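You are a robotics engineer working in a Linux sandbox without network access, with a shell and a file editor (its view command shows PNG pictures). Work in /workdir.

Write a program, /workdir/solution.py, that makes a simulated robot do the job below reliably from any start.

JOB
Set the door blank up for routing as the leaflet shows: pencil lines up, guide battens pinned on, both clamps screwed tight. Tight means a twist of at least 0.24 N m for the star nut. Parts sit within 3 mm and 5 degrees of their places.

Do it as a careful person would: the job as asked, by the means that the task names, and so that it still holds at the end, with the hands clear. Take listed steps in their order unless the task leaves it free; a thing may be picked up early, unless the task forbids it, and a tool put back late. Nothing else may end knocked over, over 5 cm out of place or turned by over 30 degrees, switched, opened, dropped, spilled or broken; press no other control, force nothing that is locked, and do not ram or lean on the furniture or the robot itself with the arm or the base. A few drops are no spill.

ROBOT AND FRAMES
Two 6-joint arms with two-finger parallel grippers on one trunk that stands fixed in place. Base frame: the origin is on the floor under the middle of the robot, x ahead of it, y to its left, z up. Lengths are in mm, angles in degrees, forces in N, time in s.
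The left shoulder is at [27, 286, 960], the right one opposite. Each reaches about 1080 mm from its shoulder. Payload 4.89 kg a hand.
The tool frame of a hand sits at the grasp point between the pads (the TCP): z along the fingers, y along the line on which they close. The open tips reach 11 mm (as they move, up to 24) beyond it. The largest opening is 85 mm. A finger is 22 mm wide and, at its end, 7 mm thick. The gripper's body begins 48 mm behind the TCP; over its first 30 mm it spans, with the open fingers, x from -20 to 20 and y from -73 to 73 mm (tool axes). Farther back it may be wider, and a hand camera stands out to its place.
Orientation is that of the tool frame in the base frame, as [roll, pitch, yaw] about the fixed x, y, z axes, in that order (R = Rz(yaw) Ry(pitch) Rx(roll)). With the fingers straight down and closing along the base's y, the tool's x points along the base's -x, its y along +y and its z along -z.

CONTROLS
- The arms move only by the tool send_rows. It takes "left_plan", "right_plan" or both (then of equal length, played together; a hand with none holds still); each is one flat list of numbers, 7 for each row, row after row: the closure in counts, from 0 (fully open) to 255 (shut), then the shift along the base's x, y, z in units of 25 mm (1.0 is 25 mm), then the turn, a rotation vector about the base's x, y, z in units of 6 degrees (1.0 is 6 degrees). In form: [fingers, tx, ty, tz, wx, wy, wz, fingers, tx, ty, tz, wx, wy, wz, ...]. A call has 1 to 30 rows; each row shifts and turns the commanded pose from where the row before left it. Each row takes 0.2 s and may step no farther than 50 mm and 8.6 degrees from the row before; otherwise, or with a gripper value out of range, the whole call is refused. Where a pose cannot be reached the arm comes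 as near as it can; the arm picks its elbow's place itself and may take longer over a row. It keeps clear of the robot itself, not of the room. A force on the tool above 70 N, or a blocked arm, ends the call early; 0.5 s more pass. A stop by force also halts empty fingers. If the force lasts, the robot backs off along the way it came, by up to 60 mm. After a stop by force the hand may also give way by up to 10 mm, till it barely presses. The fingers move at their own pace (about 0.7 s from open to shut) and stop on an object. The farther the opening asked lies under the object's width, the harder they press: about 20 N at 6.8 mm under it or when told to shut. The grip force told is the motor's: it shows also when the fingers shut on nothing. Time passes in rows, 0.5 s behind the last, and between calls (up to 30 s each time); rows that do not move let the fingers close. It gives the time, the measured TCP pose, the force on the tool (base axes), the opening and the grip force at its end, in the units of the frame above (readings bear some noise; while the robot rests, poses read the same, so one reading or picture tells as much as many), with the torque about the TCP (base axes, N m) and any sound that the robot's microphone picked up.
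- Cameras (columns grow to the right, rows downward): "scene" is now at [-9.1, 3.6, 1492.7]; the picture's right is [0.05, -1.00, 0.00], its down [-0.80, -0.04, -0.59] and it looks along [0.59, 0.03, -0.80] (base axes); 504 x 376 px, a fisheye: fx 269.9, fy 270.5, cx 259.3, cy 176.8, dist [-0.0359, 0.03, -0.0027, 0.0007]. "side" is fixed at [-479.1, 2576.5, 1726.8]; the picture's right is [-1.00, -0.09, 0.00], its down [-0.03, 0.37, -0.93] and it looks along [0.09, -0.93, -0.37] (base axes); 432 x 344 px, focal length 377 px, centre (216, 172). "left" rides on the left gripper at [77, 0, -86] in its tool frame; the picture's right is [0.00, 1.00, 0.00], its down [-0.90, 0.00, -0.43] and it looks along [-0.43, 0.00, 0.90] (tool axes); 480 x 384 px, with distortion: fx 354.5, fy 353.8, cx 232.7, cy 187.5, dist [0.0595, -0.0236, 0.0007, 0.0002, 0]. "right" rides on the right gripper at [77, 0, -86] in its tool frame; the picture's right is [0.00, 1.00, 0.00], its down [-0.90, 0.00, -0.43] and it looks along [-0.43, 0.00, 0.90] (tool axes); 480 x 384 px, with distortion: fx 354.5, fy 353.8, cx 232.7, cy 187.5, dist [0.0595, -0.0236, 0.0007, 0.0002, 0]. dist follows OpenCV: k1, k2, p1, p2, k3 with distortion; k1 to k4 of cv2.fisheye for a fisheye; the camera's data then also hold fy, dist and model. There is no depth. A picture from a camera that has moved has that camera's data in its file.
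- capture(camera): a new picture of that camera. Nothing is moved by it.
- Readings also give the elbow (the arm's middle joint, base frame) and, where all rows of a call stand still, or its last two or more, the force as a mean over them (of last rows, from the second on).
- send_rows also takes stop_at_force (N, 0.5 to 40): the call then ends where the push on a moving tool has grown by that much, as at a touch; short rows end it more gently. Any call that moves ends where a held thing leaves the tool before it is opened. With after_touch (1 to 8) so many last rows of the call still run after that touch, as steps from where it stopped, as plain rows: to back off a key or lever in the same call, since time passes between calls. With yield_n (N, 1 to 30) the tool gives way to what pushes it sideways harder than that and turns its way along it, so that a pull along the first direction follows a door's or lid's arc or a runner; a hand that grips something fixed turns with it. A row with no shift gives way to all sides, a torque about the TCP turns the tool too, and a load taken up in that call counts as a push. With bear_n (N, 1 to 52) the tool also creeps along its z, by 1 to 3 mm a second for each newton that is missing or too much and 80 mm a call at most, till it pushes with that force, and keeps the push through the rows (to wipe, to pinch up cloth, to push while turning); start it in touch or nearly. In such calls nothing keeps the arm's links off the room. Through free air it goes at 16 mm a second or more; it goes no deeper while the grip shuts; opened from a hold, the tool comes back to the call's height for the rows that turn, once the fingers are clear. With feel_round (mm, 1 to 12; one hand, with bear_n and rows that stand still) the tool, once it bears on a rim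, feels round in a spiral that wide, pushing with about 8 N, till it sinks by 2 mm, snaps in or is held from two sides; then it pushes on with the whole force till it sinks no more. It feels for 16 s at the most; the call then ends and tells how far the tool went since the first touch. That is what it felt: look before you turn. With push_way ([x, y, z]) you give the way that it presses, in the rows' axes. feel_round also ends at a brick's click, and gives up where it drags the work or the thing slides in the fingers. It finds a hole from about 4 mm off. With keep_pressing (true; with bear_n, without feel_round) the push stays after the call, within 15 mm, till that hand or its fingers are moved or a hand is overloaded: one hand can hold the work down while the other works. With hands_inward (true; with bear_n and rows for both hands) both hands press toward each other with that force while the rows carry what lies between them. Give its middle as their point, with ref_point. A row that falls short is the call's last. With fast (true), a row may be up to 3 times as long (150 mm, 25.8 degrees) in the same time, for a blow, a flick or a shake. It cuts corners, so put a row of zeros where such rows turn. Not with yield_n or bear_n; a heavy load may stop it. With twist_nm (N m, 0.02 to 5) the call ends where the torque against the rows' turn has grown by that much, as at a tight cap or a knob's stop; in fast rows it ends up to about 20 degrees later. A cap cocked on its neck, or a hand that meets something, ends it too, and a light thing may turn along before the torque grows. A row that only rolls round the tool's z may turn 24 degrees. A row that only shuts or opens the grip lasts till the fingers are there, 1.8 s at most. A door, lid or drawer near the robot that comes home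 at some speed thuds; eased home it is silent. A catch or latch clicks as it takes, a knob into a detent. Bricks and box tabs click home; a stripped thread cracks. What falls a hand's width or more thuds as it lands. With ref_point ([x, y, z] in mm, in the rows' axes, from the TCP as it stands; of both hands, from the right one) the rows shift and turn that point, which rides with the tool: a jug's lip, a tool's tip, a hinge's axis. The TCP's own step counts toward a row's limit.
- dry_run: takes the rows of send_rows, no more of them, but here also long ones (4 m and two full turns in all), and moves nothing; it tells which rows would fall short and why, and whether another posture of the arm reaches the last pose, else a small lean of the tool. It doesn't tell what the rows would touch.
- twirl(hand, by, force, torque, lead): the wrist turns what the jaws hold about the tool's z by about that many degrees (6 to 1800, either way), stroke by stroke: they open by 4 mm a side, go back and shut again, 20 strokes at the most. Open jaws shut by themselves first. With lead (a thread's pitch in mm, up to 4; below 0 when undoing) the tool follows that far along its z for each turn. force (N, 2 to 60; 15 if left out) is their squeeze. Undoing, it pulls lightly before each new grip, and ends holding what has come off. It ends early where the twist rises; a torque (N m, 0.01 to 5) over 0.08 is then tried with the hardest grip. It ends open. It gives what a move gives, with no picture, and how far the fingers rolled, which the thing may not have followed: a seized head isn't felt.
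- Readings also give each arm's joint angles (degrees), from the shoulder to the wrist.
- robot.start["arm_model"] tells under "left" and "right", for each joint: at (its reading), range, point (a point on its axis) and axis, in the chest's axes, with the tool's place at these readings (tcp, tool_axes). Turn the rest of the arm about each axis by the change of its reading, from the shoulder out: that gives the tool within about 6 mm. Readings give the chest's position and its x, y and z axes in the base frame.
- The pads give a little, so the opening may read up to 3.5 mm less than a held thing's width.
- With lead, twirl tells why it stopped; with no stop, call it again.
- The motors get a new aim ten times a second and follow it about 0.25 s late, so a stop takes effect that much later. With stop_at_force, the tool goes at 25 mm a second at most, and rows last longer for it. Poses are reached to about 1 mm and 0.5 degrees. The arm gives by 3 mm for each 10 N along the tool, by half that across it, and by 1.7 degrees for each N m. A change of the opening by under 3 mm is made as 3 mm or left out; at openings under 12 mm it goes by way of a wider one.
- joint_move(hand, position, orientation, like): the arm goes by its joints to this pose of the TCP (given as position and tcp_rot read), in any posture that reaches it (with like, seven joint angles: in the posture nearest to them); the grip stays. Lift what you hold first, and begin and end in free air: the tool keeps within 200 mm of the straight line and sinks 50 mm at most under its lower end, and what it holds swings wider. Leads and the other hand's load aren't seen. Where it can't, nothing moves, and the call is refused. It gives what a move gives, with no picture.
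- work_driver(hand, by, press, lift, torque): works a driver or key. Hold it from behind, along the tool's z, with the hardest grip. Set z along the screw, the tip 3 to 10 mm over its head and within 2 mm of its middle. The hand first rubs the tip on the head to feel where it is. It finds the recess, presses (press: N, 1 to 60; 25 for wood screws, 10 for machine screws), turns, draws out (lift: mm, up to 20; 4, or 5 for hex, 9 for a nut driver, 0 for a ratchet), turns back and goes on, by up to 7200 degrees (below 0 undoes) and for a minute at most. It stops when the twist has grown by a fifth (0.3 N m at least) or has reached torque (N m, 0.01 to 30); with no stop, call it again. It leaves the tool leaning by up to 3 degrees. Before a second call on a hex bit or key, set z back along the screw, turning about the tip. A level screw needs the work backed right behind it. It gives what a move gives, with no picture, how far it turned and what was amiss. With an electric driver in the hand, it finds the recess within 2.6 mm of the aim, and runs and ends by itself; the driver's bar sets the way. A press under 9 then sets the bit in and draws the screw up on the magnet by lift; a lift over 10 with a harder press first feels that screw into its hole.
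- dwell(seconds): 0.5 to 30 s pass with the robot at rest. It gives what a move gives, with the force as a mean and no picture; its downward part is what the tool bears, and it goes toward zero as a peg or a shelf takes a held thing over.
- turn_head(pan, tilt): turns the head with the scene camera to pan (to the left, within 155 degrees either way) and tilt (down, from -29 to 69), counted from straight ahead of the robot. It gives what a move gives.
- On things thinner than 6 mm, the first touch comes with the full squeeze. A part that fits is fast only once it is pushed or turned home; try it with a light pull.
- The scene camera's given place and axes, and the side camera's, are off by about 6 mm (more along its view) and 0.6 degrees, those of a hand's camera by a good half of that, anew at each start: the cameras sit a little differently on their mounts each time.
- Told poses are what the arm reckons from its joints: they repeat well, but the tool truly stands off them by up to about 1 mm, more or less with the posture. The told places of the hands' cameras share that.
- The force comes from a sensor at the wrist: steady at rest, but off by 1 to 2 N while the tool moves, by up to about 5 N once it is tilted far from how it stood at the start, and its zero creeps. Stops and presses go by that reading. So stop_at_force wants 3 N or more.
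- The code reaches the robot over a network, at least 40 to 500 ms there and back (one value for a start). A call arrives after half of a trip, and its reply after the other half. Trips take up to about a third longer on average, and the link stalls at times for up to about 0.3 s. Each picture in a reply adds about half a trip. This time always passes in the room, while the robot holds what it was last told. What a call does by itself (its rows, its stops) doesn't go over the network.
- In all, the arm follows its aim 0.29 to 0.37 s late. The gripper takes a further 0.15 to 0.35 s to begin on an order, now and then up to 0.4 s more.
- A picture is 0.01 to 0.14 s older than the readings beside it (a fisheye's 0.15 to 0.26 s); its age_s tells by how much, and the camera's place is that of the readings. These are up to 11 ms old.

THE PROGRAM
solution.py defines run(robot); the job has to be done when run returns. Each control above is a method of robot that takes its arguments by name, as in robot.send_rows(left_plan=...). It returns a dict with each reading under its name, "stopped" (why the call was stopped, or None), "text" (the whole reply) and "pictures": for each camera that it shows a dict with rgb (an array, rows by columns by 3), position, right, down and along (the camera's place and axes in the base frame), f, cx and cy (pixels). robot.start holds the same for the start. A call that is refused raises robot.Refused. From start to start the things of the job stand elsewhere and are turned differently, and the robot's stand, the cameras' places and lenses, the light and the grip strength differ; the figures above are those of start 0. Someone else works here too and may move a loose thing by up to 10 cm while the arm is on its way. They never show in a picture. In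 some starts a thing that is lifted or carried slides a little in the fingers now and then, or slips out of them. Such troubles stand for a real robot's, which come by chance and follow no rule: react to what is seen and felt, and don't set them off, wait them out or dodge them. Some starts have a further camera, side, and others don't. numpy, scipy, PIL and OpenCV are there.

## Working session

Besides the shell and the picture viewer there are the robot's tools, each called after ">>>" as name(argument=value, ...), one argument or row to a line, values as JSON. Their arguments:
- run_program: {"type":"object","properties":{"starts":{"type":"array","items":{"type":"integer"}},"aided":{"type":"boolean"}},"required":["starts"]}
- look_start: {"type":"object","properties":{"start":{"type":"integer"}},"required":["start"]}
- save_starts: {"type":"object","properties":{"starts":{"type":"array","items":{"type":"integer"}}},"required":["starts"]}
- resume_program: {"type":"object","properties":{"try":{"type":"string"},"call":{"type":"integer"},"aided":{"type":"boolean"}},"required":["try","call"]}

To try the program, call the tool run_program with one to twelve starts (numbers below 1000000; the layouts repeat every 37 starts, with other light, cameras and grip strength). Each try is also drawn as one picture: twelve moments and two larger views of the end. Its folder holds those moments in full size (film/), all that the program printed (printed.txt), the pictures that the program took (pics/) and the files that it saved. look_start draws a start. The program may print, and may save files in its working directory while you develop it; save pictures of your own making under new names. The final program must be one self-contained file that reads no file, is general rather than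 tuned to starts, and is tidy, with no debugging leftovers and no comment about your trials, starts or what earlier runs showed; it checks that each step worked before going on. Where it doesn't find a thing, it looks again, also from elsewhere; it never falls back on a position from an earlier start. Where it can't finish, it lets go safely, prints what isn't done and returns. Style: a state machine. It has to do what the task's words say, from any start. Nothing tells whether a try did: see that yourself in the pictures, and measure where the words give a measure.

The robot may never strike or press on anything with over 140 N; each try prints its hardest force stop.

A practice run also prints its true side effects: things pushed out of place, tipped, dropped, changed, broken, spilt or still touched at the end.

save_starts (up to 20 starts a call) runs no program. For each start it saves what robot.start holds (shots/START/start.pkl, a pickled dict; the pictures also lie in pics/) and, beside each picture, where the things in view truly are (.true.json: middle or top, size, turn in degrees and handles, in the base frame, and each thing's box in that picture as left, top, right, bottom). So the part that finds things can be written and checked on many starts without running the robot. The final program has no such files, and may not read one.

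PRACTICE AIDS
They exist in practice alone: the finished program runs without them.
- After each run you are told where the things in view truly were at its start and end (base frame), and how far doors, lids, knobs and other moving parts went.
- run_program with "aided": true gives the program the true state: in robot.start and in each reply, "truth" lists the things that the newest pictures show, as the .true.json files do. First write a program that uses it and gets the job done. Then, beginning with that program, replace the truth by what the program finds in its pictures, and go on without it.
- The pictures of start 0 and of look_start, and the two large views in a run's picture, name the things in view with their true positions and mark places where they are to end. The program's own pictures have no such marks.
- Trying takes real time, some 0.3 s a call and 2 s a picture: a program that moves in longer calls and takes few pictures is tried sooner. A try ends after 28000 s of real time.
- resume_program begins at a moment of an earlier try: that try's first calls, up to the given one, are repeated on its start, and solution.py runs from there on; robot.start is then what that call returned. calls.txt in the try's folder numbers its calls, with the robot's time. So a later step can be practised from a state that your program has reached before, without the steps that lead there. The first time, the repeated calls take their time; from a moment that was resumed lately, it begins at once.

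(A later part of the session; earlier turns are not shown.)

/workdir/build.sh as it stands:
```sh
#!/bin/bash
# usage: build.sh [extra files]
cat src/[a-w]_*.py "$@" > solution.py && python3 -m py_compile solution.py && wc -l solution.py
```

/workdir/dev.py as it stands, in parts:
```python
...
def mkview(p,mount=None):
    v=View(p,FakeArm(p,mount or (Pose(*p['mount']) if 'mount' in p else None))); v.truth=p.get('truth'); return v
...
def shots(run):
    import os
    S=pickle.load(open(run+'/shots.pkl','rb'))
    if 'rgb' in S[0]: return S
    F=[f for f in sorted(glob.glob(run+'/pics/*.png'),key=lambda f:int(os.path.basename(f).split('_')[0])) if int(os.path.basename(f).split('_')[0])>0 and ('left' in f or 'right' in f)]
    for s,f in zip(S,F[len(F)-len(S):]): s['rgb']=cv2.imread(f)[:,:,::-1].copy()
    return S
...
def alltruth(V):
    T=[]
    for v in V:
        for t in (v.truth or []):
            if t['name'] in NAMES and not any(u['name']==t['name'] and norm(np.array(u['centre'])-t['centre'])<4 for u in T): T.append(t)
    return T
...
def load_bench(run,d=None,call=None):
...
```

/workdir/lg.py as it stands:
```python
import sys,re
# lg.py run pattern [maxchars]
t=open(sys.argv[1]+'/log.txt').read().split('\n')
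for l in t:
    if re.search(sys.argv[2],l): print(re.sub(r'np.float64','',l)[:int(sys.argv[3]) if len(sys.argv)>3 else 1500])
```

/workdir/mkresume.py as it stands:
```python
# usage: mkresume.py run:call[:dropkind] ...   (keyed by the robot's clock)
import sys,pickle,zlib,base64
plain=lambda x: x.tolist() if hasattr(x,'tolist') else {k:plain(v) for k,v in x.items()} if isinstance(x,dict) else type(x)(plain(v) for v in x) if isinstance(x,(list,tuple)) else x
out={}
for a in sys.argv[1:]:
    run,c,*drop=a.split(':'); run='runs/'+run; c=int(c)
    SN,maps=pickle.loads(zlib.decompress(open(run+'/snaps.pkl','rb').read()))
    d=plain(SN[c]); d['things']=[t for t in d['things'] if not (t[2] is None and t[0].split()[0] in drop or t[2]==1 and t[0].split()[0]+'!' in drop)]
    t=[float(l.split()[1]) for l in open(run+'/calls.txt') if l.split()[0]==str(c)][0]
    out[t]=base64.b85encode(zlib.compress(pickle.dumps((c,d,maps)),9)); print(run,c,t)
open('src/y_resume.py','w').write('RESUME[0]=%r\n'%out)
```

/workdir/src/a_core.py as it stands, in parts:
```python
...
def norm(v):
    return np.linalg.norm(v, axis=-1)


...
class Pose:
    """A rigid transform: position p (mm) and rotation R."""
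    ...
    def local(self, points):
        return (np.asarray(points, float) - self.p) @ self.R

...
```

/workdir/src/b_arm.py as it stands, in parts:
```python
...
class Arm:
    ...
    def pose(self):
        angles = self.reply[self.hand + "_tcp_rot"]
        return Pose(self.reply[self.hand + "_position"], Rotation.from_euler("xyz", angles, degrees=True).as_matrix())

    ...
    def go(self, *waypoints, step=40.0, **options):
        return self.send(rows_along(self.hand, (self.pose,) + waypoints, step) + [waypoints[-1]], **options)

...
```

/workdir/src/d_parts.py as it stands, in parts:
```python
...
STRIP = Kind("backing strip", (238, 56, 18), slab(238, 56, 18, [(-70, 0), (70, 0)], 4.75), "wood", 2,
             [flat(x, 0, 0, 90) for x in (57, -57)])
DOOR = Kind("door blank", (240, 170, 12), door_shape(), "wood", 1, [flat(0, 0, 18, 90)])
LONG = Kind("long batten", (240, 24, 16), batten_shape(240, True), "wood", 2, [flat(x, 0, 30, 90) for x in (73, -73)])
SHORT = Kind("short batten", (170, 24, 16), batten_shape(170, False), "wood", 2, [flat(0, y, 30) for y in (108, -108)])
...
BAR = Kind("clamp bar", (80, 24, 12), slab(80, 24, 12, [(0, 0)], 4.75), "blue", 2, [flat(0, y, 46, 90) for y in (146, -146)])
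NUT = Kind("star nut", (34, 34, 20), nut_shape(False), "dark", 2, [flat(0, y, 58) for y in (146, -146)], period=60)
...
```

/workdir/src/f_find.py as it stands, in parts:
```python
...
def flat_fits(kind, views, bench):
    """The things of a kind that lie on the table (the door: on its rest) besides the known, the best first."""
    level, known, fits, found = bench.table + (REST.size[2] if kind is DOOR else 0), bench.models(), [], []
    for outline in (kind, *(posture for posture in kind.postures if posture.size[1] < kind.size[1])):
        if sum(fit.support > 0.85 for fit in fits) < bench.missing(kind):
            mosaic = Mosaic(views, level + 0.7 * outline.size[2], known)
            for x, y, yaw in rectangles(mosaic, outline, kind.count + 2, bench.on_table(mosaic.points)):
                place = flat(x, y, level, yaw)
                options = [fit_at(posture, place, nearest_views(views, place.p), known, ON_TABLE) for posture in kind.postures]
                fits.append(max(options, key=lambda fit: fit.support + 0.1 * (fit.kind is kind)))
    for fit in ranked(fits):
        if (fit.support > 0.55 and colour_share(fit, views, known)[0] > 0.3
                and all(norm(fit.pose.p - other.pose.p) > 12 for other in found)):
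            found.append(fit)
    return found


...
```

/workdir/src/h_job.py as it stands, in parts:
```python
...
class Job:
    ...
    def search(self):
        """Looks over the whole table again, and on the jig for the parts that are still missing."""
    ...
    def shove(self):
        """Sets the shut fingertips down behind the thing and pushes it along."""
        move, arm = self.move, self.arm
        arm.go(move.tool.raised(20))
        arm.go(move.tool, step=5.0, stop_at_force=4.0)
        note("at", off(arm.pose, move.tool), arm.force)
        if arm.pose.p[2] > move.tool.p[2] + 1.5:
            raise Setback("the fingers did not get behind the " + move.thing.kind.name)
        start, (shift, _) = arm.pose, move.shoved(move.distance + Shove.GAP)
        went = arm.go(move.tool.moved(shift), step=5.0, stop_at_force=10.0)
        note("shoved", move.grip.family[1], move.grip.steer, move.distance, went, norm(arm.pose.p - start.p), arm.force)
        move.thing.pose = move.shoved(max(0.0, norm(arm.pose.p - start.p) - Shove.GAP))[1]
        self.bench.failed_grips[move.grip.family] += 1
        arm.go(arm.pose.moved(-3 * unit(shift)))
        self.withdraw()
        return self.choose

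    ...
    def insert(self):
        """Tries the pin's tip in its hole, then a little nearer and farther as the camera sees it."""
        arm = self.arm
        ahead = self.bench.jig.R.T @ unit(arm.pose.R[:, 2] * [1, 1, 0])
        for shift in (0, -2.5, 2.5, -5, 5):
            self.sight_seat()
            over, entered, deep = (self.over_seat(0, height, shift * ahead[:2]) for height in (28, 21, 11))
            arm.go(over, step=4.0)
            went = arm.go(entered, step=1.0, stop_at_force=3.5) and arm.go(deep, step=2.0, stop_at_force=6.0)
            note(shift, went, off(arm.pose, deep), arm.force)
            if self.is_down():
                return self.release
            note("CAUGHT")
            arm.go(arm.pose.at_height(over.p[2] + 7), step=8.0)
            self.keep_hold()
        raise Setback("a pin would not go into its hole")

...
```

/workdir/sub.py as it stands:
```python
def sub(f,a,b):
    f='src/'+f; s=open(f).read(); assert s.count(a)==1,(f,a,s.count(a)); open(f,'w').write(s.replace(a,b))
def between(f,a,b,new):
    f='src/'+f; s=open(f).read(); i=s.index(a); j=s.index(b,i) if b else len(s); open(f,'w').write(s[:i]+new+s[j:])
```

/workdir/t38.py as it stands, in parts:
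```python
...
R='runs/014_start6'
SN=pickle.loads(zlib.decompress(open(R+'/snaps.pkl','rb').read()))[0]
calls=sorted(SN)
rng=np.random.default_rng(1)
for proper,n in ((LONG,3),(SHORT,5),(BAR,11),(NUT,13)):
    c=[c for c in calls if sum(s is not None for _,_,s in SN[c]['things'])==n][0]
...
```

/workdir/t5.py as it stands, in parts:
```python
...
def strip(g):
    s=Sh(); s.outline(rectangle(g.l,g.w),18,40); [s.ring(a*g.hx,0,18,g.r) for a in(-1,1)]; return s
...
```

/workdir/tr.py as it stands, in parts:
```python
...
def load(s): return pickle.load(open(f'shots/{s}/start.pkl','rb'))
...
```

```bash
cd /workdir && cat > t43.py <<'EOF'
exec(open('dev.py').read())
import os
for R in sorted(glob.glob('runs/027_*')+glob.glob('runs/014_*')):
    if not os.path.exists(R+'/shots.pkl'): continue
    S=pickle.load(open(R+'/shots.pkl','rb'))
    T=[t for s in S[-2:] for t in s['truth'] or []]
    j=Pose(*S[-1]['job']['jig'])
    out=[]
    for t in S[-1]['truth']:
        if 'bar' in t['name']: out.append((t.get('turn'),j.local(t['centre']).round(1)))
    print(R,'jig yaw %.1f'%j.yaw,out)
print(S[-1]['truth'][:3])
EOF
python3 t43.py
cat > t44.py <<'EOF'
exec(open('dev.py').read())
import time
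R='runs/027_start19'; S=shots(R)
for i,s in enumerate(S): print(i,s['tag'],end='; ')
print()
for idx in ((28,29),(30,31),(32,33),range(34,42),(42,43)):
    V=[mkview(S[i]) for i in idx]; b=load_bench(R,S[idx[0]]['job'])
    b.things=[t for t in b.things if not(t.kind is STRIP and t.seat is None and (t.pose.p[2]>745 or norm(t.pose.p[:2]-(703,9))<100))]
    print([t for t in b.things if t.kind is STRIP],[ (t['centre'],t['turn']) for t in alltruth(V) if 'strip' in t['name']])
    t0=time.time(); F=flat_fits(STRIP,V,b); print(idx,[(STRIP.postures.index(f.kind),f.pose,round(f.support,2)) for f in F],time.time()-t0)
t=F[0] if F else None
EOF
python3 t44.py
```

```text
runs/014_start11 jig yaw 0.0 [(None, array([   0.6, -147.4,   51.1])), (None, array([  0.8, 144.6,  51.1]))]
runs/014_start33 jig yaw 0.1 [(None, array([   0.6, -146.5,   51.7])), (None, array([  0.9, 144.5,  51.7]))]
runs/014_start40 jig yaw -0.1 [(None, array([  -0.4, -146.3,   51.5])), (None, array([ -0.1, 145.7,  51.5]))]
runs/014_start42 jig yaw 0.1 [(None, array([-186.1, -316.9,   -8.6])), (None, array([ -53.1, -319. ,   -8.6]))]
runs/014_start49 jig yaw 0.0 [(None, array([  1. , 145.9,  51.7])), (None, array([   0. , -147.1,   51.7]))]
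runs/014_start54 jig yaw -0.0 [(None, array([ -0.6, 146.4,  51.2])), (None, array([  -0.5, -146.6,   51.2]))]
runs/014_start59 jig yaw -0.0 [(None, array([  0.1, 145.1,  51.6])), (None, array([   0.2, -146.9,   51.6]))]
runs/014_start6 jig yaw -0.0 [(None, array([ -0.5, 146.1,  52. ])), (None, array([   0.7, -146.9,   52. ]))]
runs/014_start61 jig yaw 0.0 [(None, array([  0.4, 145.1,  51.4])), (None, array([   0.3, -146.9,   51.4]))]
runs/014_start66 jig yaw -0.0 [(None, array([-224.2, -203.7,   -9.9])), (None, array([  64. , -492.5,   -9.9]))]
runs/027_start1 jig yaw -0.0 [(None, array([  0. , 145.3,  51.4])), (None, array([   1.1, -146.7,   51.4]))]
runs/027_start14 jig yaw 0.1 [(None, array([   0. , -145.6,   51.1])), (None, array([  0.5, 145.4,  51.1]))]
runs/027_start16 jig yaw 0.0 [(None, array([  1.3, 145.3,  50.2])), (None, array([  -0.9, -146.7,   50.2]))]
runs/027_start18 jig yaw 0.0 [(None, array([   0.7, -146.7,   51.9])), (None, array([  0.7, 145.3,  51.9]))]
runs/027_start19 jig yaw -0.0 [(None, array([-176. , -302.5,   -9.6])), (None, array([-134. , -434.5,   -9.6]))]
runs/027_start20 jig yaw -0.1 [(None, array([ -1.3, 145.1,  51.6])), (None, array([  -1. , -146.9,   51.6]))]
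runs/027_start21 jig yaw 0.0 [(None, array([  -0.1, -146.2,   47.1])), (None, array([  0.1, 145.8,  51.1]))]
runs/027_start23 jig yaw -0.0 [(None, array([ -0.4, 145.8,  51.7])), (None, array([  -0.2, -146.2,   51.7]))]
runs/027_start25 jig yaw -0.1 [(None, array([ -1.4, 146.6,  51.7])), (None, array([  -1. , -147.4,   51.7]))]
runs/027_start27 jig yaw -0.0 [(None, array([  0.4, 145.2,  51.4])), (None, array([   0.6, -145.8,   51.4]))]
runs/027_start30 jig yaw -0.0 [(None, array([   0.3, -146.9,   51.4])), (None, array([  0.2, 145.1,  51.4]))]
runs/027_start31 jig yaw 0.0 [(None, array([ -0.4, 144.7,  51.7])), (None, array([  -0.6, -146.3,   51.7]))]
[{'name': 'door blank', 'centre': [841.0, -40.0, 779.0], 'size': [240.0, 170.0, 12.0], 'yaw': 90.0, 'tilt': 0, 'foot_top_z': [773.0, 785.0]}, {'name': 'guide pin', 'centre': [768.0, -148.0, 795.0], 'size': [14.0, 14.0, 40.0], 'yaw': -145.0, 'tilt': 0, 'foot_top_z': [775.0, 815.0]}, {'name': 'guide pin', 'centre': [913.0, 68.0, 795.0], 'size': [14.0, 14.0, 40.0], 'yaw': 58.0, 'tilt': 0, 'foot_top_z': [775.0, 815.0]}]
0 find_wall; 1 survey; 2 survey; 3 survey; 4 survey; 5 survey; 6 survey; 7 survey; 8 survey; 9 survey; 10 survey; 11 survey; 12 survey; 13 survey; 14 survey; 15 approach; 16 approach; 17 carry; 18 seat; 19 seat; 20 check; 21 check; 22 approach; 23 approach; 24 approach; 25 approach; 26 approach; 27 carry; 28 check; 29 check; 30 check; 31 check; 32 check; 33 check; 34 search; 35 search; 36 search; 37 search; 38 search; 39 search; 40 search; 41 search; 42 search; 43 search; 44 search; 45 search; 46 search; 47 search; 48 search; 49 search; 50 search; 51 search; 52 search; 53 search; 54 search; 55 search; 56 search; 57 search; 58 search; 59 search; 60 search; 61 search; 62 search; 63 search; Traceback (most recent call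 last):
  File "/workdir/t44.py", line 9, in <module>
    print([t for t in b.things if t.kind is STRIP],[ (t['centre'],t['turn']) for t in alltruth(V) if 'strip' in t['name']])
                                                                  ~^^^^^^^^
KeyError: 'turn'
```

```bash
cd /workdir && sed -i "s/t\['turn'\]/t['yaw']/" t44.py && sed -i "s/t.get('turn')/t.get('yaw')/; s/,j.local(t\['centre'\]).round(1))/,)/" t43.py && python3 t43.py | cut -c1-100 | head -22; python3 t44.py | tail -10
```

```text
runs/014_start11 jig yaw 0.0 [(90.0,), (-90.0,)]
runs/014_start33 jig yaw 0.1 [(90.0,), (90.0,)]
runs/014_start40 jig yaw -0.1 [(-90.0,), (-90.0,)]
runs/014_start42 jig yaw 0.1 [(-94.0,), (-67.0,)]
runs/014_start49 jig yaw 0.0 [(90.0,), (90.0,)]
runs/014_start54 jig yaw -0.0 [(-90.0,), (90.0,)]
runs/014_start59 jig yaw -0.0 [(90.0,), (90.0,)]
runs/014_start6 jig yaw -0.0 [(90.0,), (-90.0,)]
runs/014_start61 jig yaw 0.0 [(90.0,), (90.0,)]
runs/014_start66 jig yaw -0.0 [(-88.0,), (59.0,)]
runs/027_start1 jig yaw -0.0 [(-90.0,), (90.0,)]
runs/027_start14 jig yaw 0.1 [(90.0,), (90.0,)]
runs/027_start16 jig yaw 0.0 [(-90.0,), (90.0,)]
runs/027_start18 jig yaw 0.0 [(90.0,), (90.0,)]
runs/027_start19 jig yaw -0.0 [(0.0,), (-106.0,)]
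runs/027_start20 jig yaw -0.1 [(-90.0,), (-90.0,)]
runs/027_start21 jig yaw 0.0 [(90.0,), (-90.0,)]
runs/027_start23 jig yaw -0.0 [(90.0,), (-90.0,)]
runs/027_start25 jig yaw -0.1 [(90.0,), (90.0,)]
runs/027_start27 jig yaw -0.0 [(90.0,), (90.0,)]
runs/027_start30 jig yaw -0.0 [(90.0,), (90.0,)]
runs/027_start31 jig yaw 0.0 [(-90.0,), (90.0,)]
[backing strip at (896.3, -39.5, 755.3; yaw 90.03, lean 0.00)] [([703.0, 9.0, 768.0], -88.0), ([897.0, -40.0, 764.0], -90.0)]
(28, 29) [(1, (703.8, 8.6, 740.2; yaw 92.49, lean 0.00), 0.99)] 1.342559814453125
[backing strip at (896.3, -39.5, 755.3; yaw 90.03, lean 0.00)] [([703.0, 9.0, 768.0], -88.0), ([897.0, -40.0, 764.0], -90.0)]
(30, 31) [(1, (703.5, 8.4, 740.3; yaw 92.50, lean 0.00), 0.82)] 2.2985329627990723
[backing strip at (896.3, -39.5, 755.3; yaw 90.03, lean 0.00)] [([703.0, 9.0, 768.0], -88.0), ([897.0, -40.0, 764.0], -90.0)]
(32, 33) [(1, (703.8, 8.0, 740.6; yaw 92.43, lean 0.00), 0.83)] 1.8094000816345215
[backing strip at (896.3, -39.5, 755.3; yaw 90.03, lean 0.00)] [([703.0, 9.0, 768.0], -88.0), ([897.0, -40.0, 764.0], -90.0)]
range(34, 42) [(1, (703.5, 9.3, 740.3; yaw 92.37, lean 0.00), 0.94)] 3.9749724864959717
[backing strip at (896.3, -39.5, 755.3; yaw 90.03, lean 0.00)] [([703.0, 9.0, 768.0], -88.0), ([897.0, -40.0, 764.0], -90.0)]
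(42, 43) [(1, (703.7, 8.1, 740.0; yaw 92.43, lean 0.00), 0.94)] 1.5931422710418701
```

```bash
cd /workdir && cat > t45.py <<'EOF'
exec(open('dev.py').read())
STRIP.count=3
for R in sorted(glob.glob('runs/027_*')):
    S=shots(R); V=[mkview(s,Pose(*S[20]['job']['mounts'][s['cam']])) for s in S[1:9]]
    SN=pickle.loads(zlib.decompress(open(R+'/snaps.pkl','rb').read()))[0]
    b=load_bench(R,call=min(SN)); b.things=[t for t in b.things if t.kind in (DOOR,STRIP)]
    print(R,[(STRIP.postures.index(f.kind),round(f.support,2)) for f in flat_fits(STRIP,V,b)], 'single',[[(STRIP.postures.index(f.kind),round(f.support,2)) for f in flat_fits(STRIP,[v],b)] for v in V],flush=True)
EOF
python3 t45.py
python3 - <<'EOF'
s=open('/workdir/t38.py').read().replace("((LONG,3),(SHORT,5),(BAR,11),(NUT,13))","((STRIP,0),(STRIP,1))")
import os; os.chdir('/workdir'); exec(s)
EOF
```

```text
runs/027_start1 [] single [[], [], [], [], [], [], [], []]
runs/027_start14 [] single [[(1, 0.56)], [], [], [(1, 0.6)], [(1, 0.57)], [], [], [(0, 0.57)]]
runs/027_start16 [] single [[], [], [], [], [], [], [], []]
runs/027_start18 [] single [[], [], [(1, 0.57)], [], [(1, 0.58)], [], [], []]
runs/027_start19 [] single [[], [], [], [], [], [], [], []]
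runs/027_start20 [(0, 0.57)] single [[], [], [], [(1, 0.66)], [], [], [], []]
runs/027_start21 [] single [[], [], [(0, 0.58)], [], [], [], [], []]
runs/027_start23 [] single [[(1, 0.63)], [(1, 0.75)], [], [], [], [], [], []]
runs/027_start25 [] single [[], [], [], [], [(1, 0.59)], [], [], []]
runs/027_start27 [] single [[(0, 0.64)], [], [], [(1, 0.6)], [], [], [], []]
runs/027_start30 [] single [[], [], [], [], [], [], [], []]
runs/027_start31 [] single [[(1, 0.58)], [], [], [], [], [], [], []]
backing strip 1 [ 703. -262.] -90 0s right l c0.4 [-90.   8.   0.] | -> (666.1, -279.9, 739.9; yaw -90.00, lean 0.00) [-96.   6.  45.]
backing strip 1 [ 642. -262.] 152 0s right l c0.1 [-28.  -0.   0.] | -> (666.1, -279.9, 739.9; yaw -90.00, lean 0.00) [-90.  -0.  45.]
backing strip 1 [ 663. -266.] -85 0s right l c0.3 [-85.   8.  -0.] | -> (666.1, -279.9, 739.9; yaw -90.00, lean 0.00) [-96.   6.  45.]
backing strip 1 [ 698. -154.] 83 0s right l c0.2 [-97.  -0.   0.] | -> (666.1, -199.9, 739.9; yaw -90.00, lean 0.00) [-90.  -0.  45.]
backing strip 1 [ 651. -325.] -117 0s right r c0.3 [63. -0.  0.] | -> (666.1, -279.9, 739.9; yaw -90.00, lean 0.00) [ 90.   0. -45.]
backing strip 1 [ 654. -335.] 69 0s right r c0.3 [69. -0.  0.] | -> (666.1, -279.8, 739.9; yaw -90.00, lean 0.00) [ 90.   0. -45.]
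backing strip 1 [ 646. -240.] -79 0s right l c0.1 [-79.  -0.   0.] | -> (666.1, -239.8, 739.9; yaw -90.00, lean 0.00) [-90.  -0.  45.]
backing strip 1 [ 648. -341.] -90 0s right r c0.4 [-90.  -0.   0.] | -> (666.1, -279.8, 739.9; yaw -90.00, lean 0.00) [ 90.   0. -45.]
backing strip 1 [ 666. -221.] 92 0s right l c0.1 [-88.  -0.   0.] | -> (666.1, -239.8, 739.9; yaw -90.00, lean 0.00) [-90.  -0.  45.]
backing strip 1 [799. 177.] -1 0s right l c0.3 [-1.  8.  0.] | -> (686.1, -79.8, 739.9; yaw -90.00, lean 0.00) [-96.   6.  45.]
```

```bash
cd /workdir && cat > e1.py <<'EOF'
from sub import *
sub('f_find.py','''        if (fit.support > 0.55 and colour_share''','''        if (fit.support > (0.55 if fit.kind is kind else 0.7) and colour_share''')
EOF
python3 e1.py; python3 lg.py runs/027_start19 'choose@' 120 | head -12; python3 mkresume.py 027_start19:94 && ./build.sh src/x_exp.py src/y_resume.py && python3 -c "import ast;ast.parse(open('solution.py').read())"
```

```text
[choose@33] right backing strip at (651.2, -165.8, 740.3; yaw 90.52, lean 0.00) 0 [90.52 -0. 0. ] cost 0.4 (57.0, 0.0, 0
[choose@58] left backing strip at (686.6, 92.8, 740.7; yaw 96.15, lean 0.00) 0 [-83.85 8. 0. ] cost 1.4 (-57.0, 0.0, 0.0
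[choose@65] left backing strip at (686.3, 92.4, 740.1; yaw 96.22, lean 0.00) 0 [-83.78 8. 0. ] cost 1.2 (-57.0, 0.0, 0.0
[choose@67] right backing strip at (676.2, 63.9, 739.9; yaw 95.70, lean 0.00) 0 [95.7 8. 0. ] cost 1.1 (-57.0, 0.0, 0.0;
[choose@94] [search] #34; #35; #36; #37; #38; #39; #40; #41; 740.43 -659.00 596.00 15; #42; #43; SETBACK a backing strip
[choose@117] [search] #44; #45; #46; #47; #48; #49; #50; #51; 740.43 -659.00 596.00 15; #52; #53; SETBACK a backing stri
[choose@140] [search] #54; #55; #56; #57; #58; #59; #60; #61; 740.43 -659.00 596.00 15; #62; #63; SETBACK a backing stri
[choose@165] [give_up] [park] [report]
runs/027_start19 94 258.9
2174 solution.py
```

>>> resume_program(
  try="027_start19",
  call=94,
  aided=true,
)

```text
start 19: the program ran to its end; ended at 400 s after 61 calls; force stops 0; side effects: none; picture: runs/028_start19/film.png
truly, at the start (base frame, mm): door blank middle [933.0, 287.0, 768.0], turned 6.0 degrees; guide pin middle [613.0, 150.0, 747.0], turned -136.0 degrees; guide pin middle [787.0, 169.0, 747.0], turned 73.0 degrees; guide pin middle [776.0, 434.0, 747.0], turned 179.0 degrees; guide pin middle [721.0, 321.0, 747.0], turned 157.0 degrees; backing strip middle [686.0, 93.0, 749.0], turned -84.0 degrees; long guide batten middle [833.0, -258.0, 748.0], turned 3.0 degrees; short guide batten middle [909.0, -373.0, 748.0], turned -91.0 degrees; clamp bar middle [664.0, -343.0, 746.0], turned 0.0 degrees; backing strip middle [652.0, -166.0, 749.0], turned -90.0 degrees; long guide batten middle [862.0, -326.0, 748.0], turned 3.0 degrees; short guide batten middle [919.0, -435.0, 748.0], turned -77.0 degrees; clamp bar middle [706.0, -475.0, 746.0], turned -106.0 degrees; star nut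 middle [781.0, -412.0, 750.0], turned 58.0 degrees; star nut middle [896.0, -539.0, 750.0], turned -94.0 degrees; guide pin block middle [670.0, 315.0, 751.0], turned -90.0 degrees
truly, at the end (base frame, mm): door blank middle [933.0, 287.0, 768.0], turned 6.0 degrees; backing strip middle [783.0, -40.0, 764.0], turned -90.0 degrees; long guide batten middle [833.0, -258.0, 748.0], turned 3.0 degrees; short guide batten middle [909.0, -373.0, 748.0], turned -91.0 degrees; clamp bar middle [664.0, -343.0, 746.0], turned 0.0 degrees; backing strip middle [897.0, -40.0, 764.0], turned -90.0 degrees; long guide batten middle [862.0, -326.0, 748.0], turned 3.0 degrees; short guide batten middle [919.0, -435.0, 748.0], turned -77.0 degrees; clamp bar middle [706.0, -475.0, 746.0], turned -106.0 degrees; star nut middle [781.0, -412.0, 750.0], turned 58.0 degrees; star nut middle [896.0, -539.0, 750.0], turned -94.0 degrees
Not done: 1 x door blank
Not done: 2 x long batten
Not done: 2 x short batten
Not done: 4 x guide pin
Not done: 2 x clamp bar
Not done: 2 x star nut
seated 2 calls 155 real 203 [] caught 0
```

```bash
cd /workdir && cat > e1.py <<'EOF'
from sub import *
sub('h_job.py','''            went = arm.go(entered, step=1.0, stop_at_force=3.5) and arm.go(deep, step=2.0, stop_at_force=6.0)
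''','''            if arm.go(entered, step=1.0, stop_at_force=3.5):
                arm.go(deep, step=2.0, stop_at_force=6.0)
''')
s=open('src/h_job.py').read()
s=s.replace('went = arm.go','arm.go').replace(' went, ',' arm.reply["stopped"] is None, ')
open('src/h_job.py','w').write(s)
EOF
python3 e1.py; grep -n went src/*.py | cut -c1-160
cat > mkfinal.py <<'EOF'
import ast,glob,re
src=''.join(open(f).read() for f in sorted(glob.glob('src/[a-w]_*.py')))
lines=src.split('\n'); drop=set()
for n in ast.walk(ast.parse(src)):
    if isinstance(n,ast.Expr) and isinstance(n.value,ast.Call) and getattr(n.value.func,'id','')=='note': drop|=set(range(n.lineno-1,n.end_lineno))
out='\n'.join(l for i,l in enumerate(lines) if i not in drop)
out=re.sub(r'\n{4,}','\n\n\n',out).strip('\n')+'\n'
ast.parse(out); assert not re.search(r'\b(note|off|KNAME|traceback)\(',out)
open('final.py','w').write(out); print(len(out.split('\n')),'lines; longest',max(map(len,out.split('\n'))))
EOF
python3 mkfinal.py; python3 -m pyflakes final.py 2>&1 | head; ./build.sh src/x_exp.py
```

```text
2077 lines; longest 163
python3.13: No module named pyflakes
2174 solution.py
```

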